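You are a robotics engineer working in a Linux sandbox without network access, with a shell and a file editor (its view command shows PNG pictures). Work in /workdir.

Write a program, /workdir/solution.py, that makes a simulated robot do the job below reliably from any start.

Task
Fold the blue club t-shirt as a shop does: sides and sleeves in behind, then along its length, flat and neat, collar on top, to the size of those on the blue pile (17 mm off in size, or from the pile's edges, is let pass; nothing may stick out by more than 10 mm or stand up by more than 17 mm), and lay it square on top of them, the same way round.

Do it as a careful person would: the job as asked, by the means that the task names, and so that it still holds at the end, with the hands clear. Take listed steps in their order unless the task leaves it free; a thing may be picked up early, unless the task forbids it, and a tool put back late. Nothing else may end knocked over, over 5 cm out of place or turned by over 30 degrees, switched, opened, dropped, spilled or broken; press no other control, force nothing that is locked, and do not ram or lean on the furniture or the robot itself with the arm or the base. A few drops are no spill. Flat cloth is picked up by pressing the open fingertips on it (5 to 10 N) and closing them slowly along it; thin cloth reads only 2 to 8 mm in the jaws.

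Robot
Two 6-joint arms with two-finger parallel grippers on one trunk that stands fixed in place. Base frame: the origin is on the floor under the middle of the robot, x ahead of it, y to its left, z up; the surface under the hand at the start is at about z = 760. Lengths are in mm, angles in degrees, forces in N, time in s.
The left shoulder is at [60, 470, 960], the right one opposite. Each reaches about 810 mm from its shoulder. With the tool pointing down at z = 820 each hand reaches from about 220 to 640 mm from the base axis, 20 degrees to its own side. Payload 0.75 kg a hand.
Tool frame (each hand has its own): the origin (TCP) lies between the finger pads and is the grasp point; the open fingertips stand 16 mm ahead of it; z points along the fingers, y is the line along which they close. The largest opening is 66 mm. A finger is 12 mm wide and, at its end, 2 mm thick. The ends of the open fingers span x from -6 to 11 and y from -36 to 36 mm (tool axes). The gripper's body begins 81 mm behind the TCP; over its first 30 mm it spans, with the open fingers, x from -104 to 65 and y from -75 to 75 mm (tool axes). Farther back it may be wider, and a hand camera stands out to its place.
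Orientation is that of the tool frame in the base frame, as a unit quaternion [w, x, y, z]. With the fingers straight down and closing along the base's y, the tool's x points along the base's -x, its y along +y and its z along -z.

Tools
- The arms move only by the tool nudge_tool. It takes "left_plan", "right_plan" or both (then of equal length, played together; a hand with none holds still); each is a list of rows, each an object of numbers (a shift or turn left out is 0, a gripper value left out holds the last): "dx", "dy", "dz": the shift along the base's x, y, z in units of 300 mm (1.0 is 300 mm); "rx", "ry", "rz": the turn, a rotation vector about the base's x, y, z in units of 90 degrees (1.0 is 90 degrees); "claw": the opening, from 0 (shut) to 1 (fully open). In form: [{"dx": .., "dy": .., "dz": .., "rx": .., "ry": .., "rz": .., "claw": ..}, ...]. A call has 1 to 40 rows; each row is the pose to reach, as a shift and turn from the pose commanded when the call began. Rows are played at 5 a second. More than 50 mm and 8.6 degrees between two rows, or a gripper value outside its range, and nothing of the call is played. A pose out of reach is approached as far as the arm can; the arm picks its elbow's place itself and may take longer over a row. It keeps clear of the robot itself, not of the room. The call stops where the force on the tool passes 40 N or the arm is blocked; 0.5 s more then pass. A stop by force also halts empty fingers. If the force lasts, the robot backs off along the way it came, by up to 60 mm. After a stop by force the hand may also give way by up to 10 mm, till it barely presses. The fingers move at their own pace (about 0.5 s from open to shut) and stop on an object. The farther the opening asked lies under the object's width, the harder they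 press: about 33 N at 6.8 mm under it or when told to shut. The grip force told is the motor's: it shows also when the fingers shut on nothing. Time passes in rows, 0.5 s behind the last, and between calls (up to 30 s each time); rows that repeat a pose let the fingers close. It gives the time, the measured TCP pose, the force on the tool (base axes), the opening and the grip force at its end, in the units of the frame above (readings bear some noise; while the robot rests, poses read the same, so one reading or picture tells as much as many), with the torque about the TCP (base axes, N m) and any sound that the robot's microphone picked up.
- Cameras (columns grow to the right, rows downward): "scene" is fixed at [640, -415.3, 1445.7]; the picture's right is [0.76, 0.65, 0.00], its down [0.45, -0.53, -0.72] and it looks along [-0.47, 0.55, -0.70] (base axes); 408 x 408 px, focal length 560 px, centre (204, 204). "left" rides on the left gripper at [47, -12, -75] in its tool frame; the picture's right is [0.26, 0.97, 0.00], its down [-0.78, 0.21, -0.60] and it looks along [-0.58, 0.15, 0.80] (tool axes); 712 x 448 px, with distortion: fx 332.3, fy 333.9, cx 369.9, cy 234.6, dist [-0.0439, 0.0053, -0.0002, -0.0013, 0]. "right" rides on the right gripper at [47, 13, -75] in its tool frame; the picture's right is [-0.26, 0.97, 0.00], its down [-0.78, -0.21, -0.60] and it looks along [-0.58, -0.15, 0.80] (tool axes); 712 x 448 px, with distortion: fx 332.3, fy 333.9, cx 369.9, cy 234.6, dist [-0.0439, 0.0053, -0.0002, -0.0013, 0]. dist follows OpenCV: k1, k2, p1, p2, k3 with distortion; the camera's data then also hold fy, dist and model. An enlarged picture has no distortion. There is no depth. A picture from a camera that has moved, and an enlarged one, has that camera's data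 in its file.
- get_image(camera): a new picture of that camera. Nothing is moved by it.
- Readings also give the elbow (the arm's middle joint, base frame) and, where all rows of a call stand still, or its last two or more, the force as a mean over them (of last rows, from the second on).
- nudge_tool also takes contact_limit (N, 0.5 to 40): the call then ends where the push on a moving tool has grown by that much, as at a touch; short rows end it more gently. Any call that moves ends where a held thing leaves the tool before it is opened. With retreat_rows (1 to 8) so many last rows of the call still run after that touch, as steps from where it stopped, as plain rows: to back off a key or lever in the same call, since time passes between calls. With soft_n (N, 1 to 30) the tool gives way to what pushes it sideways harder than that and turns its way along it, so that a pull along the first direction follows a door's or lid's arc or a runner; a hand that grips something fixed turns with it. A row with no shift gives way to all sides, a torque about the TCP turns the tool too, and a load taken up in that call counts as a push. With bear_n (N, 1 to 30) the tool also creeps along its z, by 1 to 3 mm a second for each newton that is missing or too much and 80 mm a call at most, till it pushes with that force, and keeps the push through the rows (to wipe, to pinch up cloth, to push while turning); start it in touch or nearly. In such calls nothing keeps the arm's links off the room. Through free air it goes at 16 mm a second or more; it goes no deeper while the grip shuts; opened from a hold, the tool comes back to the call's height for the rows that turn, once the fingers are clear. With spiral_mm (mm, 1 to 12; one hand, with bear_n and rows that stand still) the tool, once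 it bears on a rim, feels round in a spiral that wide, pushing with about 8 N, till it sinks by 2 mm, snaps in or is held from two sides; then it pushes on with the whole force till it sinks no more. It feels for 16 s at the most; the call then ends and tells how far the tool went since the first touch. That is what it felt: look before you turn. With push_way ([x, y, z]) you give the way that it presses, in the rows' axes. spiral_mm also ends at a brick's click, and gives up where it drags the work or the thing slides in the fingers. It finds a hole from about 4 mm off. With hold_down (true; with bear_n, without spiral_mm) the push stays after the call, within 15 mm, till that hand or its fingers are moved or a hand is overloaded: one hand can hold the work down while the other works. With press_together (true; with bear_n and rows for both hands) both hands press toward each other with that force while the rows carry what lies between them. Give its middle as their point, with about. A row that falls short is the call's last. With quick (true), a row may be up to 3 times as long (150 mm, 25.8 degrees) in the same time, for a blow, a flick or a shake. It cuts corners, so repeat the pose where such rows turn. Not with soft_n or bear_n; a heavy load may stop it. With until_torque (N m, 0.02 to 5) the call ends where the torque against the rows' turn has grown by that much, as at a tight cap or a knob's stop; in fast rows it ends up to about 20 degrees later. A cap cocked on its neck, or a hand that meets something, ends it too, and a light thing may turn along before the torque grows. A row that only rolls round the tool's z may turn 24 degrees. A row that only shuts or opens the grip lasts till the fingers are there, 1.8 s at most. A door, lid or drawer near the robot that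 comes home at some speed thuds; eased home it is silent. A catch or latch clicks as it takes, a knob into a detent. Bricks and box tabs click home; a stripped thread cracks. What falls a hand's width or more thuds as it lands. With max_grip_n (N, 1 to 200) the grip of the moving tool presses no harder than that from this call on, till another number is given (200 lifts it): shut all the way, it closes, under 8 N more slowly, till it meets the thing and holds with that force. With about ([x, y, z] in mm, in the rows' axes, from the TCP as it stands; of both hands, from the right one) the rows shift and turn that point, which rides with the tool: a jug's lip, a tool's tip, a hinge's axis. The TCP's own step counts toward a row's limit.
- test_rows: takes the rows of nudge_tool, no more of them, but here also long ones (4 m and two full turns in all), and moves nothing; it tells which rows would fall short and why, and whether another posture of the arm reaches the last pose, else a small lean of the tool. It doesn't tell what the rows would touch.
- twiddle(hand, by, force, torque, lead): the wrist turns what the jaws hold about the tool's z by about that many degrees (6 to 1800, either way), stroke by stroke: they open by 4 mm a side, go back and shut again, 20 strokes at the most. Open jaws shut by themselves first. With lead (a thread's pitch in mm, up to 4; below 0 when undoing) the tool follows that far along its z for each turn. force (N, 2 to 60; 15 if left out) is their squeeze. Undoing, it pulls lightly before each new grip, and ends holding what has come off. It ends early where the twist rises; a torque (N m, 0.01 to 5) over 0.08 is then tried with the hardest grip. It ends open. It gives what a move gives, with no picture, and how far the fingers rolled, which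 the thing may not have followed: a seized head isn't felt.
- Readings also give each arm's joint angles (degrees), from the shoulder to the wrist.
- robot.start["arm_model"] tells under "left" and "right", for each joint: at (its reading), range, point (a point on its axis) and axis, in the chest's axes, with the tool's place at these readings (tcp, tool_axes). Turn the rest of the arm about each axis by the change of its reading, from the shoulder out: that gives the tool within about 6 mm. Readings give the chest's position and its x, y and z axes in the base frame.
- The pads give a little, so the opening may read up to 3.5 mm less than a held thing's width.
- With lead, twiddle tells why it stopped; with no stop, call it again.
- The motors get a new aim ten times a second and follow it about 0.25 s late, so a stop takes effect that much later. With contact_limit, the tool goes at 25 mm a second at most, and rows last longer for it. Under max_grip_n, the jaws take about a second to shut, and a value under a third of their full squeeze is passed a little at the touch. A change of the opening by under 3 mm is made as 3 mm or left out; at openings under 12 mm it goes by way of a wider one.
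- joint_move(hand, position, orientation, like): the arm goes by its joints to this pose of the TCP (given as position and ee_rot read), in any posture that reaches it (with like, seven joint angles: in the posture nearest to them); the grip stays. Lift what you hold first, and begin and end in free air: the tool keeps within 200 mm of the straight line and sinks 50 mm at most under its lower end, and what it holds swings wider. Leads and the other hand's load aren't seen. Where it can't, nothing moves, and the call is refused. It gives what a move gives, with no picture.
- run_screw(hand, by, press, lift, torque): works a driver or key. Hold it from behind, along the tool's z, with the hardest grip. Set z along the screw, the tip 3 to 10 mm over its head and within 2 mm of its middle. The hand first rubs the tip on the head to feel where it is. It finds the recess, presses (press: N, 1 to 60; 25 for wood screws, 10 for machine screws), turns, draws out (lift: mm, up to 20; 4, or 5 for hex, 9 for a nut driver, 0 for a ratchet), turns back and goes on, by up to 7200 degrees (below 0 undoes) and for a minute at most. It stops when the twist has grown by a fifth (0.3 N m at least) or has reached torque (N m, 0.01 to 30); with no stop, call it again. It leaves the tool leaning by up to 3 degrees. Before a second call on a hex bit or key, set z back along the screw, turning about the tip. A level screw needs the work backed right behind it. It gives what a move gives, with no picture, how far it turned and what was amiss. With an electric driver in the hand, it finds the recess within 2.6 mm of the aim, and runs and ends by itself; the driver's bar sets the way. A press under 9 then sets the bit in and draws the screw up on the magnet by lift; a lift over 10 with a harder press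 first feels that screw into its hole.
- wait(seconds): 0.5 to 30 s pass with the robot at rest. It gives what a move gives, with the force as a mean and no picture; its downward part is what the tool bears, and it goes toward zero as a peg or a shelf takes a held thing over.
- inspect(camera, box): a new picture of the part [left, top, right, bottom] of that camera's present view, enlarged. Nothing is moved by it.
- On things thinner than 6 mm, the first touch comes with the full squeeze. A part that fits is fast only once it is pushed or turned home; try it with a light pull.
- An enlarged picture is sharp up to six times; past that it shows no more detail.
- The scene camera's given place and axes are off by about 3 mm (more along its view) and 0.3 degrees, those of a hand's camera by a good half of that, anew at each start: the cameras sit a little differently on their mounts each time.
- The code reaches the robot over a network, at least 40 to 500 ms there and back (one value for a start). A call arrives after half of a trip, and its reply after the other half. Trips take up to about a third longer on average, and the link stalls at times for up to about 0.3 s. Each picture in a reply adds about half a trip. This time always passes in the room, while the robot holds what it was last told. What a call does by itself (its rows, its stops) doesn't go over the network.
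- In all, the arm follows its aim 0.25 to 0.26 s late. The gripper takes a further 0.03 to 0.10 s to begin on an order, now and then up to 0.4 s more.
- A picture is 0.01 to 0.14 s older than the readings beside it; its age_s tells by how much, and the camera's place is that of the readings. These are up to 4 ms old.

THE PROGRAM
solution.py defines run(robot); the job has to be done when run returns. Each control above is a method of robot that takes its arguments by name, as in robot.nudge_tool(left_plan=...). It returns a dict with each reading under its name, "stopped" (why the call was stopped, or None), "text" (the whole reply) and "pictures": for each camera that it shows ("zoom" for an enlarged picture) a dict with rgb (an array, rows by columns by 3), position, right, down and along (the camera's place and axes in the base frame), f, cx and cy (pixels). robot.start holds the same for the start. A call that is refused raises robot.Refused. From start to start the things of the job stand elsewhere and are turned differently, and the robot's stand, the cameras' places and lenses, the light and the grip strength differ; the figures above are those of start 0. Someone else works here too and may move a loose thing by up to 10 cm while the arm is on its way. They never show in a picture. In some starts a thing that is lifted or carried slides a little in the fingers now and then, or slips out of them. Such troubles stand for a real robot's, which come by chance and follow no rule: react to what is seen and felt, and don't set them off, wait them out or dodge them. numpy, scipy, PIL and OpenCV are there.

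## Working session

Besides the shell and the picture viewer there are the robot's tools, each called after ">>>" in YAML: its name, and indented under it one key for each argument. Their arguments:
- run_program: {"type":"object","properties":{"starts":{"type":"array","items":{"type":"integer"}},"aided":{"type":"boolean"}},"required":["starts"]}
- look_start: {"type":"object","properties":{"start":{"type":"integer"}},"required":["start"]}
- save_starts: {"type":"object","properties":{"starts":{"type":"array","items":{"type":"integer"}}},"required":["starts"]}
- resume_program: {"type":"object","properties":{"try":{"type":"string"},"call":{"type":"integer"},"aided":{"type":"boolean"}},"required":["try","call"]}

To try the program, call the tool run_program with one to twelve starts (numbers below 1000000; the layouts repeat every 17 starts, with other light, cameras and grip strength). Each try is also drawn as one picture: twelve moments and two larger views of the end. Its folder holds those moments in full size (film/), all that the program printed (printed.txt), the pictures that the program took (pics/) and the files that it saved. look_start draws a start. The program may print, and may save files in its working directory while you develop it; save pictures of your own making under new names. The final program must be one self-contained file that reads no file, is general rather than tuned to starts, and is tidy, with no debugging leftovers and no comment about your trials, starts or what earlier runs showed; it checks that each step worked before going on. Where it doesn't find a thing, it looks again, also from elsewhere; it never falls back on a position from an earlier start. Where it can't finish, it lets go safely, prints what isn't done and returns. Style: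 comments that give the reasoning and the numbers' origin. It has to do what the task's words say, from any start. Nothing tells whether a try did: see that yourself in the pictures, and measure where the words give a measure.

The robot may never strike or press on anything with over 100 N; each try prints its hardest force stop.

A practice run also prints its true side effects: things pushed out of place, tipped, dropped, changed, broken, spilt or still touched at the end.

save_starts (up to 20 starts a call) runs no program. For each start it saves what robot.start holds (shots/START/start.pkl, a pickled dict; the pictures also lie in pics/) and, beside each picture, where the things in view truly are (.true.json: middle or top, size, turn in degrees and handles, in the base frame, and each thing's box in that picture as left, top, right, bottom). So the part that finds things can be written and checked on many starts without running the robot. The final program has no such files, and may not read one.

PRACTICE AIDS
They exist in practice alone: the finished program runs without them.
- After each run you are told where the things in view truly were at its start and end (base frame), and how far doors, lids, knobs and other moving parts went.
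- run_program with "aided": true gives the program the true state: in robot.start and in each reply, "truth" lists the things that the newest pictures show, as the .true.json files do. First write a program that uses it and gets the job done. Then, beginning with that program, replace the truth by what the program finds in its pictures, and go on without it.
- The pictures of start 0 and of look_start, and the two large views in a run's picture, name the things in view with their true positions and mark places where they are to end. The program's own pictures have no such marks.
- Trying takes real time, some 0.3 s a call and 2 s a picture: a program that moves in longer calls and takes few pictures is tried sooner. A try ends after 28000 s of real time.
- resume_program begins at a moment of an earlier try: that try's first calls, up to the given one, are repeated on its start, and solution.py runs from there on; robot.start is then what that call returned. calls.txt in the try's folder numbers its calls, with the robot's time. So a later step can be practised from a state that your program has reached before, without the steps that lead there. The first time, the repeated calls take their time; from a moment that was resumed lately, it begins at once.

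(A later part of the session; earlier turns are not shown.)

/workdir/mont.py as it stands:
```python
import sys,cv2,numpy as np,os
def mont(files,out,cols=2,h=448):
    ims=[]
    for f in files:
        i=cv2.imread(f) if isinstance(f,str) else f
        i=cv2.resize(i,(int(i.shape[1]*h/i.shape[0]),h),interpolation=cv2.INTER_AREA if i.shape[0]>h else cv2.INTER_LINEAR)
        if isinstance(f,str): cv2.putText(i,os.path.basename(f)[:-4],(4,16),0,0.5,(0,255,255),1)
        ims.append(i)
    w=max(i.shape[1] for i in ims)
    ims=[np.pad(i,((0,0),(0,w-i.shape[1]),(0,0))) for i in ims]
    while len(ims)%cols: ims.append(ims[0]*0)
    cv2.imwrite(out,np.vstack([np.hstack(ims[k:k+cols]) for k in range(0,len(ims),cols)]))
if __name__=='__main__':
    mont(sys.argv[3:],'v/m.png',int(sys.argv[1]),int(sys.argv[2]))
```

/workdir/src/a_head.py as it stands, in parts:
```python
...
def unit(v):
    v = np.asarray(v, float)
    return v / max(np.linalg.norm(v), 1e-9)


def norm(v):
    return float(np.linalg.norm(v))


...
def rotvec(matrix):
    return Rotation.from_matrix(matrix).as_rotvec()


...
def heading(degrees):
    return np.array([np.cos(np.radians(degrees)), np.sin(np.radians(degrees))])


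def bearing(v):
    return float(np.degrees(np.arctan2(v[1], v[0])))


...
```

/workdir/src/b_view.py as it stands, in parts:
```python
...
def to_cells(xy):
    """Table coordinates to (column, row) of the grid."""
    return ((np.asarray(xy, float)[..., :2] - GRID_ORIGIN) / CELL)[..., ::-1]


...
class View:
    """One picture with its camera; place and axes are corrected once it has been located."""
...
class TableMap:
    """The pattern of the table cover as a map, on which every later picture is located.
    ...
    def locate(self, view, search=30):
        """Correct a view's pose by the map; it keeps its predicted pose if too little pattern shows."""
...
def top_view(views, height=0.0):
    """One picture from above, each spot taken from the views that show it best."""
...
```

View /workdir/v/m.png

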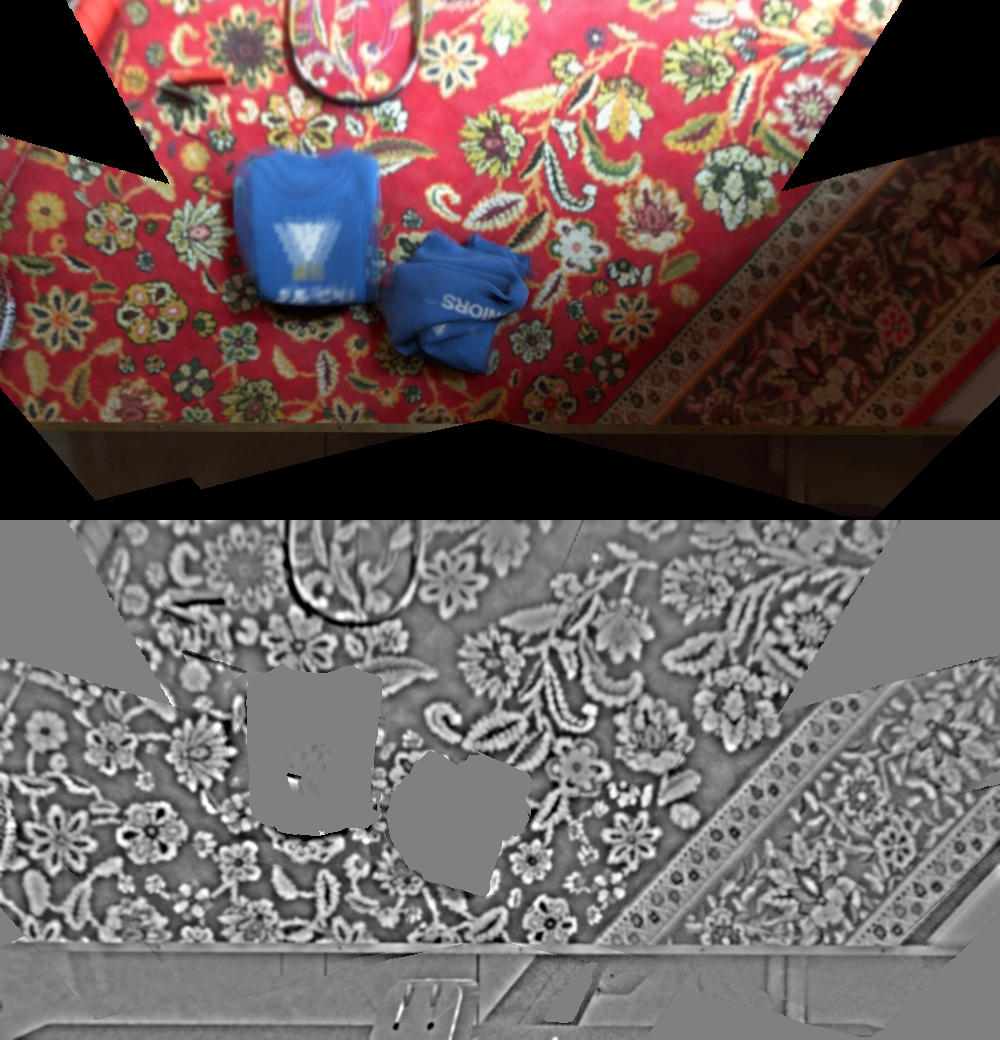

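```bash
cd /workdir; cat > src/c_arm.py <<'EOF'

# ---------------------------------------------------------------- arms

TIP = np.array([2.5, 0.0, 16.0])   # middle of the fingertips in the tool frame
JAWS = 66.0


def tool_axes(facing, lean=0.0):
    """Fingers level on the table; the tool leans by `lean` degrees, its tips toward `facing`.

    The hand camera looks toward `facing` too, and the fingers close across it.
    """
    ahead = np.r_[heading(facing), 0.0]
    z = -UP * np.cos(np.radians(lean)) + ahead * np.sin(np.radians(lean))
    y = np.cross(UP, ahead)
    return np.array([np.cross(y, z), y, z]).T


class Pose:
    """Where the fingertips truly are to be, with the tool's axes and the opening in mm."""

    def __init__(self, tip, axes, opening=None):
        self.tip, self.axes, self.opening = np.array(tip, float), axes, opening

    def shifted(self, by, opening=None):
        return Pose(self.tip + by, self.axes, opening)

    def toward(self, other, share):
        turn = rot(rotvec(other.axes @ self.axes.T) * share)
        opening = other.opening
        if opening is not None and self.opening is not None:
            opening = self.opening + (opening - self.opening) * share
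        return Pose(self.tip + (other.tip - self.tip) * share, turn @ self.axes, opening)


class Arm:
    """One arm's geometry, and the gap between its readings and the truth."""

    def __init__(self, name, start):
        self.name = name
        model = start["arm_model"][name]
        points = np.array(model["point"]) + start["chest position"]
        self.shoulder = points[1]
        self.upper, self.fore = norm(points[3] - points[1]), norm(points[5] - points[3])
        self.hand = norm(np.array(model["tcp"]) + start["chest position"] - points[5])
        self.sightings = []
        self.moves = 0
        self.read(start)
        self.aim = (self.tcp, self.axes)

    def read(self, reply):
        w, x, y, z = reply[self.name + "_ee_rot"]
        self.tcp = np.array(reply[self.name + "_position"], float)
        self.axes = Rotation.from_quat([x, y, z, w]).as_matrix()
        self.opening = reply[self.name + "_grip_width"]
        self.force = np.array(reply[self.name + "_ft_force"], float)
        self.joints = np.delete(reply[self.name + "_joint angles"], 2)

    def slack(self, pose):
        """How far the wrist is from full stretch at this pose, in mm."""
        wrist = pose.tip - pose.axes @ (TIP + [0, 0, self.hand])
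        return self.upper + self.fore - norm(wrist - self.shoulder)

    def chain(self, tcp, axes):
        """Points on the six joint axes and their directions, elbow up."""
        wrist = tcp - axes[:, 2] * self.hand
        out = unit(wrist - self.shoulder)
        span = min(norm(wrist - self.shoulder), self.upper + self.fore - 0.1)
        pitch = unit(np.cross(UP, out))
        along = (self.upper ** 2 - self.fore ** 2 + span ** 2) / (2 * span)
        elbow = self.shoulder + out * along + np.cross(out, pitch) * np.sqrt(self.upper ** 2 - along ** 2)
        forearm = unit(wrist - elbow)
        bend = unit(np.cross(forearm, axes[:, 2]) + 0.02 * pitch)
        return (np.array([self.shoulder, self.shoulder, elbow, wrist, wrist, wrist]),
                np.array([UP, pitch, pitch, forearm, bend, axes[:, 2]]))

    def jacobian(self, tcp, axes):
        points, directions = self.chain(tcp, axes)
        return np.vstack([np.cross(directions, tcp - points).T, directions.T])

    def note(self, view):
        """Learn from a located picture how far the tool is from its reading."""
        turn = view.axes @ view.told_axes.T
        shift = view.place + turn @ (self.tcp - view.told_place) - self.tcp
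        self.sightings.append((self.tcp, self.axes, self.jacobian(self.tcp, self.axes),
                               np.r_[shift, rotvec(turn)], self.moves))

    def error(self, tcp, axes):
        if not self.sightings:
            return np.zeros(6)
        scale = np.array([2.0] * 3 + [0.012] * 3)
        rows, values = [np.eye(6) / 0.04], [np.zeros(6)]
        for place, _, jacobian, error, when in self.sightings:
            weight = 1 / (0.5 + norm(place - tcp) / 100 + 0.3 * min(self.moves - when, 3))
            rows.append(weight * jacobian / scale[:, None])
            values.append(weight * error / scale)
        offsets = np.linalg.lstsq(np.vstack(rows), np.concatenate(values), rcond=None)[0]
        return self.jacobian(tcp, axes) @ offsets

    def true_pose(self):
        error = self.error(self.tcp, self.axes)
        axes = rot(error[3:]) @ self.axes
        return Pose(self.tcp + error[:3] + axes @ TIP, axes, self.opening)

    def reading_for(self, pose):
        """The reading at which the tool truly has this pose."""
        true_tcp = pose.tip - pose.axes @ TIP
        tcp, axes = true_tcp, pose.axes
        for _ in range(2):
            error = self.error(tcp, axes)
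            tcp, axes = true_tcp - error[:3], rot(-error[3:]) @ pose.axes
        return tcp, axes


class Rig:
    """Both arms and their cameras."""

    def __init__(self, robot):
        self.robot = robot
        self.arms = {hand: Arm(hand, robot.start) for hand in HANDS}
        self.map = None

    def pose(self, hand):
        return self.arms[hand].true_pose()

    def take(self, reply):
        for arm in self.arms.values():
            arm.read(reply)
        return reply

    def play(self, plans, **options):
        """Play rows of poses, as many for each hand; returns the reply."""
        count = len(next(iter(plans.values())))
        for first in range(0, count, 40):
            rows, ends = {}, {}
            for hand, poses in plans.items():
                arm = self.arms[hand]
                tcp, axes = arm.aim
                rows[hand + "_plan"] = []
                for pose in poses[first:first + 40]:
                    ends[hand] = goal, goal_axes = arm.reading_for(pose)
                    values = np.r_[(goal - tcp) / 300, rotvec(goal_axes @ axes.T) / (np.pi / 2)]
                    row = dict(zip(("dx", "dy", "dz", "rx", "ry", "rz"), map(float, values)))
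                    if pose.opening is not None:
                        row["claw"] = float(np.clip(pose.opening / JAWS, 0, 1))
                    rows[hand + "_plan"].append(row)
            reply = self.take(self.robot.nudge_tool(**rows, **options))
            for hand, end in ends.items():
                arm = self.arms[hand]
                arm.moves += 1
                # After a stop, or where a row fell short, the robot's aim is near the tool again.
                lost = reply["stopped"] or "bear_n" in options or norm(end[0] - arm.tcp) > 15
                arm.aim = (arm.tcp, arm.axes) if lost else end
            if reply["stopped"]:
                break
        return reply

    def aimed(self, hand):
        """The true pose that belongs to the robot's present aim."""
        arm = self.arms[hand]
        error = arm.error(*arm.aim)
        axes = rot(error[3:]) @ arm.aim[1]
        return Pose(arm.aim[0] + error[:3] + axes @ TIP, axes)

    def go(self, paths, step=42.0, turn=7.5, stay=0, **options):
        """Lead the hands through their waypoints, in step with each other."""
        paths = {hand: [self.aimed(hand)] + (path if isinstance(path, list) else [path])
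                 for hand, path in paths.items()}
        plans = {hand: [] for hand in paths}
        for leg in range(len(next(iter(paths.values()))) - 1):
            count = 1
            for path in paths.values():
                a, b = path[leg], path[leg + 1]
                count = max(count, norm(b.tip - a.tip) / step, np.degrees(norm(rotvec(b.axes @ a.axes.T))) / turn)
            count = int(np.ceil(count))
            for hand, path in paths.items():
                plans[hand] += [path[leg].toward(path[leg + 1], (i + 1) / count) for i in range(count)]
        return self.play({hand: plan + plan[-1:] * stay for hand, plan in plans.items()}, **options)

    def view(self, hand, picture):
        """A hand camera's picture, with its pose as far as the arm's errors are known."""
        arm = self.arms[hand]
        view = View(picture, hand, arm.opening)
        error = arm.error(arm.tcp, arm.axes)
        turn = rot(error[3:])
        view.place = arm.tcp + error[:3] + turn @ (view.told_place - arm.tcp)
        view.axes = turn @ view.told_axes
        return view

    def look(self, hand):
        view = self.view(hand, self.robot.get_image(camera=hand)["pictures"][hand])
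        if self.map is not None and self.map.locate(view):
            self.arms[hand].note(view)
        return view

EOF
cat > src/dbg.py <<'EOF'

import pickle, time, os
np.set_printoptions(precision=1, suppress=True, linewidth=160)
_LOG = dict(n=0, t0=time.time(), truth=None, clock=0)
class Spy:
    def __init__(s, robot):
        s._r = robot; s.start = robot.start; s.Refused = robot.Refused; s.calls = 0
        _LOG['truth'] = robot.start.get('truth')
    def __getattr__(s, name):
        fn = getattr(s._r, name)
        def call(**kw):
            t = time.time(); r = fn(**kw); s.calls += 1; _LOG['calls'] = _LOG.get('calls', 0) + 1
            if r.get('truth'): _LOG['truth'] = r['truth']
            if 'left_position' in r:
                _LOG['clock'] = r['clock']
                hs = [h for h in HANDS if h + '_plan' in kw] or HANDS
                extra = [l for l in r['text'].split('\n') if not l.startswith(('left_', 'right_', 'chest', 'clock', 'left joints', 'right joints'))]
                opts = {k: v for k, v in kw.items() if not k.endswith('_plan')}
                print(f"   #{_LOG['calls']} t={r['clock']} real={time.time()-t:.0f} n={len(kw.get(hs[0]+'_plan', []))} {opts or ''}",
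                      *[f"{h[0]}:{r[h+'_position']} w={r[h+'_grip_width']} F={r[h+'_ft_force']}" for h in hs], ' | '.join(extra)[:260])
            return r
        return call
def shirt_truth():
    for t in _LOG['truth'] or []:
        if t['name'].startswith('blue'): return t
def save_state(name, obj):
    pickle.dump((obj, _LOG.get('calls', 0)), open(name + '.pkl', 'wb'))
def save_top(name, views, marks=(), height=0.0):
    im, _ = top_view(views, height)
    im = np.ascontiguousarray(im[..., ::-1])
    for k, p in enumerate(marks):
        c = tuple(np.int32(np.round(to_cells(p))))
        cv2.circle(im, c, 3, [(0,255,0),(0,255,255),(255,0,255),(255,255,0),(255,255,255)][k % 5], -1)
    im = np.ascontiguousarray(im[::-1, ::-1])
    for y in range(-700, 700, 100): cv2.putText(im, str(y), (int(999 - (y + 810) / CELL) - 12, 515), 0, 0.35, (255, 255, 255), 1)
    for x in range(200, 900, 100): cv2.putText(im, str(x), (200, int(519 - (x - 150) / CELL) + 4), 0, 0.35, (255, 255, 255), 1)
    cv2.imwrite(name + '.png', im[40:, 195:930])
EOF
cat > exp.py <<'EOF'
def run(robot):
    print(os.getcwd(), os.path.exists('/workdir/lib0.py'), os.listdir('.'), os.cpu_count())
    robot=Spy(robot)
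    rig=Rig(robot)
    views=[View(robot.start['pictures']['scene'],'scene')]+[rig.view(h,robot.start['pictures'][h]) for h in HANDS]
    for x,y,lean,f in ((330,230,0,-15),(420,160,15,-30)):
        rig.go({'left':Pose([x,y,1110],tool_axes(f,lean),66),'right':Pose([x,-y,1110],tool_axes(-f,lean),66)})
        views+=[rig.look(h) for h in HANDS]
    t=time.time(); rig.map=TableMap(views); print('map',time.time()-t)
    for h,v in zip(HANDS,views[-2:]): rig.arms[h].note(v)
    save_top('top0',views[1:])
    r=robot.inspect(camera='left',box=[200,0,500,200]); print(r['text'], {k:(v if k!='rgb' else v.shape) for k,v in r['pictures']['zoom'].items()})
    r=robot.inspect(camera='left',box=[0,0,712,448]); print(r['text'], {k:(v if k!='rgb' else v.shape) for k,v in r['pictures']['zoom'].items()})
    rng=np.random.default_rng(0); data=[]
    for k in range(24):
        P={}
        for h,s in (('left',1),('right',-1)):
            arm=rig.arms[h]
            while True:
                p=np.array([rng.uniform(330,680),s*rng.uniform(130,450),rng.uniform(870,960)])
                f=bearing(p-arm.shoulder)+rng.uniform(-50,50)
                P[h]=Pose(p,tool_axes(f,rng.uniform(0,35)),66)
                if arm.slack(P[h])>20: break
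        for d in ([0,0,0],[0,0,-35]) if k%2 else ([0,0,0],):
            rig.go({h:P[h].shifted(d,66) for h in HANDS})
            for h in HANDS:
                pred=rig.pose(h); v=rig.look(h); a=rig.arms[h]
                if v.located:
                    e=a.sightings[-1][3]; ax=rot(e[3:])@a.axes; tip=a.tcp+e[:3]+ax@TIP
                    print(h,'pred err',tip-pred.tip,np.degrees(rotvec(ax@pred.axes.T)),'goal err',tip-P[h].tip-d,'delta',np.degrees(np.linalg.solve(a.sightings[-1][2],e)))
                    data.append((h,a.joints.copy(),a.sightings[-1],a.aim,v.doubt))
    pickle.dump((data,robot.start['arm_model']),open('cal.pkl','wb'))
EOF
cat > mk.sh <<'EOF'
#!/bin/bash
# builds the practice program: library + debugging aids + experiment
cd /workdir; cat src/[a-z]_*.py src/dbg.py ${1:-exp.py} > solution.py; python3 -c "import ast;ast.parse(open('/workdir/solution.py').read())"; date
EOF
chmod +x mk.sh; ./mk.sh
```

```text
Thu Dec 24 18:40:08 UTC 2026
```

>>> run_program:
  starts: [0,7]
  aided: true

```text
start 0: the program ran to its end; ended at 145 s after 116 calls; force stops 0; side effects: none; picture: runs/004_start0/film.png
truly, at the start (base frame, mm): blue club t-shirt middle [469.0, 9.0, 782.0], its own corners (two of the hem, then the upper outer ends) [[516.0, 38.0, 763.0], [466.0, 3.0, 762.0], [429.0, 66.0, 761.0], [527.0, -99.0, 762.0]], the middle of its top edge [428.0, -32.0, 762.0], 22% lying open; folded club t-shirt middle [572.0, 216.0, 791.0], turned -89.0 degrees; folded club t-shirt middle [582.0, 219.0, 770.0], turned -92.0 degrees
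truly, at the end (base frame, mm): blue club t-shirt middle [469.0, 9.0, 782.0], its own corners (two of the hem, then the upper outer ends) [[516.0, 38.0, 763.0], [466.0, 3.0, 762.0], [429.0, 66.0, 761.0], [527.0, -99.0, 762.0]], the middle of its top edge [428.0, -32.0, 762.0], 22% lying open; folded club t-shirt middle [572.0, 216.0, 791.0], turned -89.0 degrees; folded club t-shirt middle [582.0, 219.0, 770.0], turned -92.0 degrees; stringing awl middle [796.0, 467.0, 766.0], turned 70.0 degrees; string hook middle [803.0, 403.0, 765.0], turned 96.0 degrees; towel-grip racket middle [624.0, 677.0, 773.0], turned 62.0 degrees; pliers handle middle [845.0, 644.0, 765.0], turned to -0.0 degrees (shut 0.0, open 32.0); pliers middle [870.0, 650.0, 765.0], turned 131.0 degrees; snapped orange rubber band middle [912.0, 650.0, 761.0]; snapped yellow rubber band middle [933.0, 627.0, 761.0]
truly, parts that move: pliers handle turns from 0 (shut) to 32 (open) degrees: -0 at the start, -0 to -0 on the way, -0 at the end; clipper lever turns from 0 (shut) to 16 (open) degrees: -0 at the start, -0 to -0 on the way, -0 at the end
elta [-1.7  1.5 -2.4  4.   2.5 -1.1]
   #96 t=123.5 real=1 n=1  l:[550.0, 289.7, 871.2] w=66.0 F=[0.6, -0.3, 1.9] r:[578.5, -272.5, 898.2] w=66.0 F=[3.0, 0.8, 2.4] 
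left pred err [-0.5  0.5 -0.4] [-0.2 -0.1 -0.1] goal err [-1.   0.2  4.9] delta [ 1.5 -0.6  1.  -4.5 -1.7  2.9]
right pred err [1.  1.2 0.9] [ 0.   0.1 -0. ] goal err [-0.5  0.9 -1.9] delta [-1.7  1.6 -2.4  4.   2.4 -1.1]
   #99 t=127.1 real=1 n=7  l:[523.4, 196.4, 945.1] w=66.0 F=[10.7, -6.2, -1.2] r:[388.3, -434.8, 956.2] w=66.0 F=[5.5, 1.0, 1.4] 
left pred err [-0.5  1.1 -0. ] [-0.2 -0.  -0.1] goal err [-1.   3.3 -9.7] delta [ 1.6 -0.6  0.9 -4.8 -1.6  3.2]
right pred err [ 1.9  0.4 -4.7] [0.4 0.1 0.1] goal err [ 3.1  1.4 -7.6] delta [-2.   2.1 -1.2  4.6  0.7 -1.8]
   #102 t=131.0 real=2 n=8  l:[527.7, 345.6, 960.7] w=66.0 F=[-9.1, 0.8, -0.7] r:[457.4, -241.3, 970.4] w=66.0 F=[-8.4, -3.8, -1.6] 
left pred err [ 0.5  0.9 -0.6] [-0.2 -0.1 -0.2] goal err [-5.   1.6 -1. ] delta [ 1.7 -0.2  0.5 -4.8 -1.3  3.3]
right pred err [-0.1 -0.2 -0.7] [0.2 0.2 0.2] goal err [-2.5 -6.7 -7.2] delta [-2.   1.3 -1.4  4.5  1.8 -1.7]
   #105 t=133.3 real=1 n=1  l:[529.3, 343.7, 932.3] w=66.0 F=[0.8, -0.3, 2.4] r:[460.8, -238.3, 941.9] w=66.0 F=[1.1, 0.6, 2.4] 
left pred err [ 0.6  0.8 -0.3] [-0.2  0.  -0.3] goal err [-2.4  0.6  5.9] delta [ 1.7 -0.2  0.3 -4.7 -1.1  3.3]
right pred err [ 0.4  0.3 -0.2] [0.2 0.2 0.2] goal err [ 2.1 -3.7 -0.4] delta [-2.   1.4 -1.6  4.5  2.  -1.8]
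   #108 t=137.5 real=2 n=10  l:[472.2, 409.9, 893.1] w=66.0 F=[8.4, 0.4, -3.1] r:[474.4, -303.2, 894.2] w=66.0 F=[-9.9, -3.9, -0.5] 
left pred err [ 0.7  0.  -0. ] [-0.1 -0.   0.1] goal err [-1.   1.9 -1.4] delta [ 1.5 -0.2  0.3 -4.6 -1.4  2.8]
right pred err [ 1.2 -0.7 -0.3] [0.1 0.  0. ] goal err [-2.8 -3.  -5.6] delta [-2.   1.4 -1.7  4.1  1.8 -1.5]
   #111 t=141.6 real=1 n=8  l:[580.0, 397.1, 899.2] w=66.0 F=[-8.4, 1.0, 0.0] r:[661.6, -402.3, 911.2] w=66.0 F=[-14.4, -0.2, -0.9] 
left pred err [-0.7 -0.1 -1. ] [-0. -0. -0.] goal err [-6.2 -2.  -0.6] delta [ 1.4 -0.4  0.7 -4.3 -1.5  2.4]
right pred err [0.3 4.7 1.2] [0.2 0.3 0.5] goal err [ -5.7   2.2 -10.1] delta [-1.3  1.6 -2.5  3.8  2.7 -0.6]
   #114 t=144.0 real=1 n=1  l:[585.3, 396.5, 869.7] w=66.0 F=[0.0, -0.2, 4.3] r:[665.2, -401.4, 884.6] w=66.0 F=[1.7, 0.3, 2.6] 
left pred err [-0.6 -0.  -0.4] [-0.  -0.   0.1] goal err [-0.9 -1.6  5.5] delta [ 1.4 -0.4  0.7 -4.3 -1.4  2.4]
right pred err [0.7 3.5 1.3] [0.1 0.2 0.3] goal err [-1.3  3.1 -1.4] delta [-1.2  1.6 -2.6  3.7  2.7 -0.4]

start 7: the program ran to its end; ended at 172 s after 116 calls; force stops 0; side effects: none; picture: runs/004_start7/film.png
truly, at the start (base frame, mm): blue club t-shirt middle [445.0, -115.0, 782.0], its own corners (two of the hem, then the upper outer ends) [[493.0, -87.0, 763.0], [442.0, -121.0, 762.0], [407.0, -57.0, 761.0], [501.0, -225.0, 762.0]], the middle of its top edge [403.0, -154.0, 762.0], 22% lying open; folded club t-shirt middle [476.0, 192.0, 791.0], turned -103.0 degrees; folded club t-shirt middle [485.0, 191.0, 770.0], turned -106.0 degrees
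truly, at the end (base frame, mm): blue club t-shirt middle [445.0, -115.0, 782.0], its own corners (two of the hem, then the upper outer ends) [[493.0, -87.0, 763.0], [442.0, -121.0, 762.0], [407.0, -57.0, 761.0], [501.0, -225.0, 762.0]], the middle of its top edge [403.0, -154.0, 762.0], 22% lying open; stringing awl middle [746.0, 417.0, 766.0], turned 70.0 degrees; string hook middle [753.0, 353.0, 765.0], turned 96.0 degrees; towel-grip racket middle [574.0, 627.0, 773.0], turned 62.0 degrees; folded club t-shirt middle [476.0, 192.0, 791.0], turned -103.0 degrees; folded club t-shirt middle [485.0, 191.0, 770.0], turned -106.0 degrees; pliers handle middle [795.0, 594.0, 765.0], turned to -0.0 degrees (shut 0.0, open 32.0); clipper lever middle [858.0, 522.0, 773.0], turned to -0.0 degrees (shut 0.0, open 16.0); nail clipper middle [859.0, 520.0, 765.0], turned 107.0 degrees; pliers middle [820.0, 600.0, 765.0], turned 131.0 degrees; snapped orange rubber band middle [862.0, 600.0, 761.0]; snapped yellow rubber band middle [883.0, 577.0, 761.0]; ribbed-grip racket middle [741.0, 756.0, 770.0], turned 43.0 degrees
truly, parts that move: pliers handle turns from 0 (shut) to 32 (open) degrees: -0 at the start, -0 to -0 on the way, -0 at the end; clipper lever turns from 0 (shut) to 16 (open) degrees: -0 at the start, -0 to -0 on the way, -0 at the end
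0.3  0.4 -1.2 -1.6 -2.6]
   #96 t=143.7 real=1 n=1  l:[543.7, 291.2, 870.9] w=66.0 F=[1.4, -0.1, 2.6] r:[577.7, -282.6, 899.6] w=66.0 F=[1.6, 0.6, 2.7] 
left pred err [ 0.7 -0.3 -1.1] [ 0.  -0.2  0.1] goal err [-3.4 -0.4  4.3] delta [-0.3  0.1  0.1  0.8 -1.6 -5.5]
right pred err [-0.1  0.2  0. ] [ 0.1 -0.1  0. ] goal err [ 0.6 -2.9 -2.2] delta [ 0.7  0.4  0.3 -1.2 -1.5 -2.6]
   #99 t=148.2 real=1 n=7  l:[524.8, 202.1, 947.9] w=66.0 F=[9.8, -5.0, -1.7] r:[385.6, -438.9, 956.8] w=66.0 F=[6.5, 0.9, 0.7] 
left pred err [ 0.2 -1.6  1. ] [-0.1 -0.2  0.1] goal err [ 0.2  0.7 -6.9] delta [-0.5  0.  -0.1  0.9 -1.3 -5.8]
right pred err [-0.2 -0.4 -1.7] [-0.2 -0.2  0. ] goal err [ 0.5  1.1 -3.3] delta [ 0.8  0.5  0.5 -1.7 -2.  -2.1]
   #102 t=152.8 real=2 n=8  l:[529.7, 344.4, 967.7] w=66.0 F=[-9.0, 0.1, -1.3] r:[455.5, -245.2, 972.6] w=66.0 F=[-7.7, -3.6, -2.6] 
left pred err [-2.  -3.1 -0.3] [ 0.3 -0.1  0.3] goal err [-7.7 -3.2 -0.5] delta [-0.9 -0.4  0.7  1.  -1.9 -6. ]
right pred err [-0.1  0.8 -0.2] [ 0.1 -0.1  0.1] goal err [-4.1 -5.3 -7.2] delta [ 0.8  0.5  0.2 -1.1 -1.7 -2.6]
   #105 t=155.9 real=1 n=1  l:[532.5, 343.6, 939.2] w=66.0 F=[1.4, -0.9, 3.4] r:[459.0, -243.3, 944.0] w=66.0 F=[1.8, 0.2, 3.3] 
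left pred err [-1.3 -2.4 -0.1] [ 0.2 -0.2  0.2] goal err [-4.7 -3.9  6.1] delta [-0.8 -0.4  0.6  0.9 -1.8 -5.8]
right pred err [ 0.4  1.2 -0. ] [ 0.1 -0.1  0.1] goal err [-0.3 -2.8 -0.5] delta [ 0.8  0.6 -0.  -1.1 -1.6 -2.6]
   #108 t=160.8 real=2 n=10  l:[468.0, 413.9, 892.2] w=66.0 F=[8.8, -1.1, -2.8] r:[470.7, -306.7, 897.1] w=66.0 F=[-8.3, -3.7, -1.5] 
left pred err [0.6 0.2 0.6] [-0.1 -0.2 -0.1] goal err [-1.2  1.5  1.1] delta [-0.2 -0.1  0.1  0.7 -1.3 -5.1]
right pred err [-0.5 -1.1 -0.5] [-0.1 -0.1  0. ] goal err [-5.5 -2.5 -3.9] delta [ 0.6  0.3  0.5 -1.3 -1.7 -2.6]
   #111 t=165.9 real=2 n=8  l:[575.9, 402.3, 895.8] w=66.0 F=[-9.1, 1.1, -0.1] r:[662.7, -409.6, 920.1] w=66.0 F=[-14.4, 1.0, -0.2] 
left pred err [0.2 0.3 0.5] [ 0.  -0.3 -0.1] goal err [-5.8 -1.4  0.3] delta [-0.2 -0.1  0.2  0.8 -1.4 -5.3]
right pred err [0.2 2.1 0.7] [-0.  -0.3  0.2] goal err [-4.5  0.8 -8.6] delta [ 0.9  0.3  0.3 -1.1 -1.6 -2.7]
   #114 t=169.8 real=1 n=1  l:[580.5, 402.1, 867.1] w=66.0 F=[1.4, -0.1, 3.3] r:[666.2, -409.4, 891.4] w=66.0 F=[1.7, 0.5, 3.4] 
left pred err [0.2 0.  0.4] [ 0.  -0.2 -0.1] goal err [-1.1 -2.1  6.7] delta [-0.2 -0.1  0.2  0.9 -1.4 -5.3]
right pred err [0.2 1.5 1. ] [-0.1 -0.3  0.1] goal err [-1.2  1.1 -1.9] delta [ 0.9  0.3  0.3 -1.2 -1.6 -2.6]
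```

```bash
cd /workdir; ls -la --time-style=full-iso runs/004_start0/cal.pkl runs/004_start7/cal.pkl runs/004_start0/film.png runs/004_start7/film.png; head -8 runs/004_start0/printed.txt | cut -c1-700; for s in 0 7; do grep "pred err" runs/004_start$s/printed.txt | sed 's/[][]/ /g' | awk '{for(i=4;i<=9;i++){s[i]+=$i*$i}; n++} END{for(i=4;i<=9;i++) printf "%.2f ", sqrt(s[i]/n); print n}'; done; grep -c . runs/004_start0/printed.txt; grep "|" runs/004_start*/printed.txt | head -5
```

```text
-rw-r--r-- 1 agent agent   65288 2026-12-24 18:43:41.870027422 +0000 runs/004_start0/cal.pkl
-rw-r--r-- 1 agent agent 1241850 1970-01-01 00:00:00.000000000 +0000 runs/004_start0/film.png
-rw-r--r-- 1 agent agent   65288 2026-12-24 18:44:00.946027422 +0000 runs/004_start7/cal.pkl
-rw-r--r-- 1 agent agent 1304971 1970-01-01 00:00:00.000000000 +0000 runs/004_start7/film.png
/workdir/runs/004_start0 True ['.link', 'solution.py', 'printed.txt', 'pics'] 2
   #1 t=1.4 real=1 n=4  l:[334.5, 225.4, 1123.4] w=66.0 F=[3.4, -4.1, 0.0] r:[334.1, -230.3, 1119.4] w=66.0 F=[-1.7, -1.0, -6.0] 
   #4 t=3.3 real=1 n=3  l:[417.4, 162.5, 1125.9] w=66.0 F=[-6.2, 8.0, -5.8] r:[415.3, -164.5, 1124.4] w=66.0 F=[-8.6, -7.8, -6.8] 
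map 10.615402936935425
2.18 times; it has an f, cx and cy of its own {'position': array([ 356.7,  182. , 1188.3]), 'right': array([ 0.3,  1. , -0.1]), 'down': array([ 0.6, -0.1,  0.8]), 'along': array([ 0.7, -0.3, -0.6]), 'f': 723.5, 'cx': 400.1, 'cy': 523.8, 'age_s': 0.089, 'rgb': (449, 712, 3)}
0.94 times; it has an f, cx and cy of its own {'position': array([ 356.7,  182. , 1188.3]), 'right': array([ 0.3,  1. , -0.1]), 'down': array([ 0.6, -0.1,  0.8]), 'along': array([ 0.7, -0.3, -0.6]), 'f': 311.4, 'cx': 368.7, 'cy': 235.0, 'age_s': 0.081, 'rgb': (449, 712, 3)}
   #9 t=17.7 real=1 n=8  l:[543.8, 226.8, 885.8] w=66.0 F=[-11.0, 2.8, 0.7] r:[639.2, -317.9, 949.7] w=66.0 F=[-12.3, -2.9, -1.5] 
left pred err [5.6 3.  2.6] [-2.6 -0.7  0.8] goal err [-1.7  5.6  3.6] delta [ 1.6 -0.5  0.8 -4.8 -1.4  3.2]
1.33 1.54 1.10 0.58 0.33 0.25 72
1.05 1.93 0.88 0.27 0.26 0.44 72
114
```

```bash
cd /workdir; cat >> src/dbg.py <<'EOF'

def dump_rig(rig, name='state', **extra):
    d = dict(sum=rig.map.sum, weight=rig.map.weight, arms={h: (a.sightings, a.moves, a.aim) for h, a in rig.arms.items()},
             model=_LOG['model'], calls=_LOG.get('calls', 0), extra=extra,
             fields={k: v for k, v in rig.__dict__.items() if k not in ('robot', 'arms', 'map')})
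    pickle.dump(d, open(name + '.pkl', 'wb')); print('state', name, 'after call', d['calls'])
def new_rig(robot, path=None, cls=None):
    cls = cls or Rig
    robot = Spy(robot)
    if path is None:
        _LOG['model'] = {k: robot.start[k] for k in ('arm_model', 'chest position')}
        return cls(robot)
    d = pickle.load(open(path, 'rb'))
    _LOG['model'] = d['model']; _LOG['calls'] = d['calls']
    st = dict(robot.start)
    if 'left_position' not in st: st = dict(robot.wait(seconds=0.5))
    st.update(d['model']); robot.start = st
    rig = cls(robot)
    rig.map = TableMap.__new__(TableMap); rig.map.sum, rig.map.weight = d['sum'], d['weight']
    for h, (s, m, aim) in d['arms'].items(): rig.arms[h].sightings, rig.arms[h].moves, rig.arms[h].aim = s, m, aim
    rig.__dict__.update(d['fields']); rig.extra = d['extra']
    return rig
def start_no():
    import re
    m = re.search(r'start(\d+)', os.getcwd()); return int(m.group(1)) if m else -1
EOF
cat > xlib.py <<'EOF'
SIDE={'left':1,'right':-1}
def setup(rig):
    robot=rig.robot
    views=[View(robot.start['pictures']['scene'],'scene')]+[rig.view(h,robot.start['pictures'][h]) for h in HANDS]
    for x,y,lean,f in ((330,230,0,-15),(420,160,15,-30)):
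        rig.go({'left':Pose([x,y,1110],tool_axes(f,lean),66),'right':Pose([x,-y,1110],tool_axes(-f,lean),66)})
        views+=[rig.look(h) for h in HANDS]
    rig.map=TableMap(views)
    for h,v in zip(HANDS,views[-2:]): rig.arms[h].note(v)
    return views
def reach(rig,h,tip,opening=None,facing=None,lo=0,hi=110,margin=15):
    arm=rig.arms[h]; tip=np.array(tip,float)
    if facing is None: facing=bearing(tip-arm.shoulder)
    for lean in range(lo,hi,3):
        P=Pose(tip,tool_axes(facing,lean),opening)
        if arm.slack(P)>margin: return P
    print('UNREACHABLE',h,tip); return P
def survey(rig,name,marks=()):
    views=[]
    for L,R in (([300,120,1120],[310,-330,1130]),([400,130,1100],[420,-250,1100])):
        rig.go({'left':reach(rig,'left',L,66,-40,lo=-6),'right':reach(rig,'right',R,66,15,lo=-6)})
        views+=[rig.look(h) for h in HANDS]
    t=shirt_truth()
    if t: print(name,t); marks=list(marks)+t['own_corners']+[t['neck']]
    save_top(name,views,marks)
    return views
def settle(rig,poses,tol=2.0,tries=3):
    for _ in range(tries):
        off={h:P.tip-rig.pose(h).tip for h,P in poses.items()}
        if max(norm(o) for o in off.values())<tol: break
        rig.go({h:Pose(rig.aimed(h).tip+off[h],P.axes,P.opening) for h,P in poses.items()})
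def pinch(rig,poses,opening=40,depth=12,hover=60):
    rig.go({h:P.shifted(UP*hover,66) for h,P in poses.items()})
    for h in poses: rig.look(h)
    rig.go({h:P.shifted(UP*15,opening) for h,P in poses.items()})
    off={h:(P.tip-rig.pose(h).tip)*[1,1,0] for h,P in poses.items()}
    base={h:Pose(rig.aimed(h).tip+off[h]-UP*(15+depth),P.axes,opening) for h,P in poses.items()}
    rig.go(base,step=14,stay=1)
    print('pressed',{h:rig.pose(h).tip-P.tip for h,P in poses.items()})
    rig.play({h:[B.shifted(0,o) for o in np.linspace(opening,0,6)[1:]] for h,B in base.items()})
    print('shut',{h:(rig.pose(h).tip-P.tip,rig.arms[h].opening) for h,P in poses.items()})
def peek(rig,h,target,place,name=None):
    """point the camera of hand h at a target from about that fingertip place"""
    d=np.array(target,float)-place
    lean=90+np.degrees(np.arctan2(d[2],norm(d[:2])))-25
    rig.go({h:Pose(place,tool_axes(bearing(d)+SIDE[h]*-0,lean),66)})
    return rig.look(h)
EOF
cat > exp.py <<'EOF'
def run(robot):
    rig=new_rig(robot); setup(rig)
    t=shirt_truth(); c=np.array(t['centre']); p=np.array(t['own_corners'][3]); p=p+unit((c-p)*[1,1,0])*15
    rig.go({'left':reach(rig,'left',[350,300,1100])})
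    pinch(rig,{'right':reach(rig,'right',at(p))})
    rig.go({'right':[reach(rig,'right',at(p,150)),reach(rig,'right',[420,-130,1150]),reach(rig,'right',[420,-100,1400])]})
    rig.robot.wait(seconds=1)
    peek(rig,'left',[420,-100,1080],np.array([400,330,1100.]))
    print(shirt_truth()); rig.robot.get_image(camera='scene')
    dump_rig(rig,'s1')
    rig.go({'right':[reach(rig,'right',[420,-130,1250]),reach(rig,'right',[430,-300,1050]),reach(rig,'right',[440,-560,790])]})
    rig.go({'right':[rig.aimed('right').shifted(0,66),rig.aimed('right').shifted(UP*100,66)]})
    survey(rig,'top1')
    dump_rig(rig,'s2')
EOF
sed -i 's#src/dbg.py ${1#src/dbg.py xlib.py ${1#' mk.sh; ./mk.sh
```

```text
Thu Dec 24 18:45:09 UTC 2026
```

>>> run_program:
  starts: [0,7]
  aided: true

```text
start 0: the program ran to its end; ended at 54 s after 25 calls; force stops 0; side effects: none; picture: runs/005_start0/film.png
truly, at the start (base frame, mm): blue club t-shirt middle [469.0, 9.0, 782.0], its own corners (two of the hem, then the upper outer ends) [[516.0, 38.0, 763.0], [466.0, 3.0, 762.0], [429.0, 66.0, 761.0], [527.0, -99.0, 762.0]], the middle of its top edge [428.0, -32.0, 762.0], 22% lying open; folded club t-shirt middle [572.0, 216.0, 791.0], turned -89.0 degrees; folded club t-shirt middle [582.0, 219.0, 770.0], turned -92.0 degrees
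truly, at the end (base frame, mm): blue club t-shirt middle [470.0, 7.0, 781.0], its own corners (two of the hem, then the upper outer ends) [[516.0, 38.0, 762.0], [466.0, 3.0, 762.0], [429.0, 66.0, 761.0], [527.0, -97.0, 762.0]], the middle of its top edge [428.0, -32.0, 762.0], 22% lying open; folded club t-shirt middle [572.0, 216.0, 791.0], turned -89.0 degrees; folded club t-shirt middle [582.0, 219.0, 770.0], turned -92.0 degrees
   #1 t=1.4 real=1 n=4  l:[335.0, 225.7, 1124.0] w=66.0 F=[4.6, -5.2, 1.6] r:[333.9, -230.6, 1119.7] w=66.0 F=[-2.1, -1.3, -6.1] 
   #4 t=3.6 real=1 n=3  l:[418.2, 161.2, 1125.8] w=66.0 F=[-7.0, 7.9, -5.9] r:[416.6, -163.3, 1124.9] w=66.0 F=[-8.3, -7.1, -6.0] 
   #7 t=16.7 real=6 n=4  l:[357.6, 299.9, 1119.4] w=66.0 F=[6.8, -5.2, 4.3] 
   #8 t=19.0 real=1 n=8  r:[514.0, -78.7, 836.0] w=66.0 F=[-15.0, -12.5, 0.0] 
   #10 t=21.0 real=3 n=2  r:[520.6, -81.1, 795.8] w=40.0 F=[2.5, 1.3, 3.2] 
   #11 t=22.3 real=8 n=3  r:[522.2, -79.5, 781.7] w=39.8 F=[-11.5, -13.1, 17.5] 
pressed {'right': array([ 2.7, -1.9,  3.9])}
   #12 t=29.4 real=43 n=5  r:[522.3, -65.6, 779.5] w=0.0 F=[-9.0, -8.8, 21.8] 
shut {'right': (array([ 3.4, 12.1,  1.5]), 0.0)}
   #13 t=33.9 real=10 n=19  r:[407.7, -105.3, 1367.8] w=0.0 F=[-0.6, -0.3, -5.4] 
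   #14 t=35.5 real=1 n=0 {'seconds': 1} l:[356.0, 301.8, 1119.7] w=66.0 F=[4.5, -2.9, 1.7] r:[407.6, -105.4, 1368.9] w=0.0 F=[1.1, -0.1, -3.9] 
   #15 t=38.7 real=3 n=12  l:[395.3, 342.9, 1106.0] w=66.0 F=[-2.0, -1.2, 1.5] 
{'name': 'blue club t-shirt', 'centre': [470.0, 7.0, 781.0], 'corners': [[367.0, -35.0, 770.0], [527.0, -97.0, 762.0], [580.0, 39.0, 773.0], [455.0, 102.0, 776.0]], 'top_z': 824.0, 'own_corners': [[516.0, 38.0, 762.0], [466.0, 3.0, 762.0], [429.0, 66.0, 761.0], [527.0, -97.0, 762.0]], 'lies_open': 0.22, 'neck': [428.0, -32.0, 762.0]}
state s1 after call 17
   #18 t=44.4 real=3 n=21  r:[433.6, -562.6, 827.9] w=0.0 F=[0.5, -0.1, 2.6] 
   #19 t=46.3 real=1 n=4  r:[430.7, -561.8, 915.3] w=65.8 F=[-0.7, 1.6, -4.8] 
   #20 t=49.2 real=2 n=11  l:[306.1, 119.8, 1136.5] w=66.0 F=[-6.7, 9.9, -7.5] r:[320.7, -330.0, 1143.9] w=65.8 F=[-6.9, -4.2, -6.6] 
   #23 t=52.5 real=1 n=4  l:[401.7, 131.0, 1120.1] w=66.0 F=[-1.7, 1.4, 1.6] r:[427.2, -247.7, 1112.2] w=65.8 F=[-10.7, -7.7, -7.5] 
top1 {'name': 'blue club t-shirt', 'centre': [470.0, 7.0, 781.0], 'corners': [[367.0, -35.0, 770.0], [527.0, -97.0, 762.0], [580.0, 39.0, 773.0], [455.0, 102.0, 776.0]], 'top_z': 824.0, 'own_corners': [[516.0, 38.0, 762.0], [466.0, 3.0, 762.0], [429.0, 66.0, 761.0], [527.0, -97.0, 762.0]], 'lies_open': 0.22, 'neck': [428.0, -32.0, 762.0]}
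state s2 after call 25

start 7: the program ran to its end; ended at 55 s after 25 calls; force stops 0; side effects: none; picture: runs/005_start7/film.png
truly, at the start (base frame, mm): blue club t-shirt middle [445.0, -115.0, 782.0], its own corners (two of the hem, then the upper outer ends) [[493.0, -87.0, 763.0], [442.0, -121.0, 762.0], [407.0, -57.0, 761.0], [501.0, -225.0, 762.0]], the middle of its top edge [403.0, -154.0, 762.0], 22% lying open; folded club t-shirt middle [476.0, 192.0, 791.0], turned -103.0 degrees; folded club t-shirt middle [485.0, 191.0, 770.0], turned -106.0 degrees
truly, at the end (base frame, mm): blue club t-shirt middle [447.0, -117.0, 781.0], its own corners (two of the hem, then the upper outer ends) [[493.0, -87.0, 762.0], [442.0, -121.0, 762.0], [407.0, -57.0, 761.0], [500.0, -223.0, 762.0]], the middle of its top edge [403.0, -154.0, 762.0], 22% lying open; folded club t-shirt middle [476.0, 192.0, 791.0], turned -103.0 degrees; folded club t-shirt middle [485.0, 191.0, 770.0], turned -106.0 degrees
   #1 t=1.8 real=1 n=5  l:[335.6, 226.1, 1123.6] w=66.0 F=[0.2, -0.1, -3.5] r:[332.9, -230.0, 1121.6] w=66.0 F=[-2.0, -2.5, -5.4] 
   #4 t=4.2 real=1 n=3  l:[418.7, 162.8, 1126.3] w=66.0 F=[-7.9, 6.8, -7.2] r:[417.7, -162.6, 1123.6] w=66.0 F=[-8.1, -7.4, -6.6] 
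   #7 t=15.9 real=5 n=4  l:[351.3, 297.7, 1118.2] w=66.0 F=[7.4, -5.8, 3.8] 
   #8 t=18.4 real=1 n=8  r:[487.5, -215.1, 838.2] w=66.0 F=[-11.2, -5.0, 1.8] 
   #10 t=20.6 real=2 n=2  r:[491.8, -213.5, 798.4] w=40.0 F=[1.4, 0.9, 3.1] 
   #11 t=22.0 real=9 n=3  r:[494.2, -212.9, 784.3] w=40.0 F=[-9.7, -4.9, 20.4] 
pressed {'right': array([-0.4,  1.5,  4.1])}
   #12 t=29.1 real=45 n=5  r:[501.6, -203.9, 780.5] w=0.0 F=[-8.9, -1.6, 27.9] 
shut {'right': (array([ 7.1, 10.9,  0.4]), 0.0)}
   #13 t=33.7 real=12 n=19  r:[415.5, -122.3, 1364.9] w=0.0 F=[0.7, -0.6, -5.0] 
   #14 t=35.5 real=1 n=0 {'seconds': 1} l:[349.4, 298.8, 1117.5] w=66.0 F=[3.3, -2.8, 0.4] r:[414.8, -122.4, 1367.2] w=0.0 F=[0.1, -0.6, -4.4] 
   #15 t=38.5 real=2 n=11  l:[392.9, 340.2, 1114.1] w=66.0 F=[-3.1, -0.5, 0.3] 
{'name': 'blue club t-shirt', 'centre': [447.0, -117.0, 781.0], 'corners': [[342.0, -157.0, 770.0], [466.0, -232.0, 775.0], [558.0, -90.0, 772.0], [435.0, -23.0, 776.0]], 'top_z': 824.0, 'own_corners': [[493.0, -87.0, 762.0], [442.0, -121.0, 762.0], [407.0, -57.0, 761.0], [500.0, -223.0, 762.0]], 'lies_open': 0.22, 'neck': [403.0, -154.0, 762.0]}
state s1 after call 17
   #18 t=44.9 real=3 n=21  r:[429.7, -564.7, 825.6] w=0.0 F=[-0.7, -0.1, 2.2] 
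   #19 t=46.9 real=2 n=4  r:[426.2, -564.3, 915.1] w=66.0 F=[-0.8, 0.8, -5.8] 
   #20 t=50.2 real=2 n=11  l:[304.1, 120.4, 1140.1] w=66.0 F=[-5.7, 8.3, -7.2] r:[308.7, -335.3, 1144.4] w=66.0 F=[-5.6, -3.5, -6.0] 
   #23 t=53.8 real=2 n=4  l:[398.1, 132.0, 1121.6] w=66.0 F=[0.4, -1.4, 3.6] r:[422.3, -257.3, 1114.5] w=66.0 F=[-10.6, -7.2, -7.0] 
top1 {'name': 'blue club t-shirt', 'centre': [447.0, -117.0, 781.0], 'corners': [[342.0, -157.0, 770.0], [466.0, -232.0, 775.0], [558.0, -90.0, 772.0], [435.0, -23.0, 776.0]], 'top_z': 824.0, 'own_corners': [[493.0, -87.0, 762.0], [442.0, -121.0, 762.0], [407.0, -57.0, 761.0], [500.0, -223.0, 762.0]], 'lies_open': 0.22, 'neck': [403.0, -154.0, 762.0]}
state s2 after call 25
```

```bash
cd /workdir; ls runs/005_start0/pics | grep png | tr '\n' ' '; python3 mont.py 2 400 runs/005_start0/pics/01[0-5]_right.png runs/005_start7/pics/01[0-5]_right.png runs/005_start0/top1.png runs/005_start7/top1.png
```

```text
000_left.png 000_right.png 000_scene.png 002_left.png 003_right.png 005_left.png 006_right.png 010_right.png 020_left.png 021_scene.png 026_left.png 027_right.png 030_left.png 031_right.png 
```

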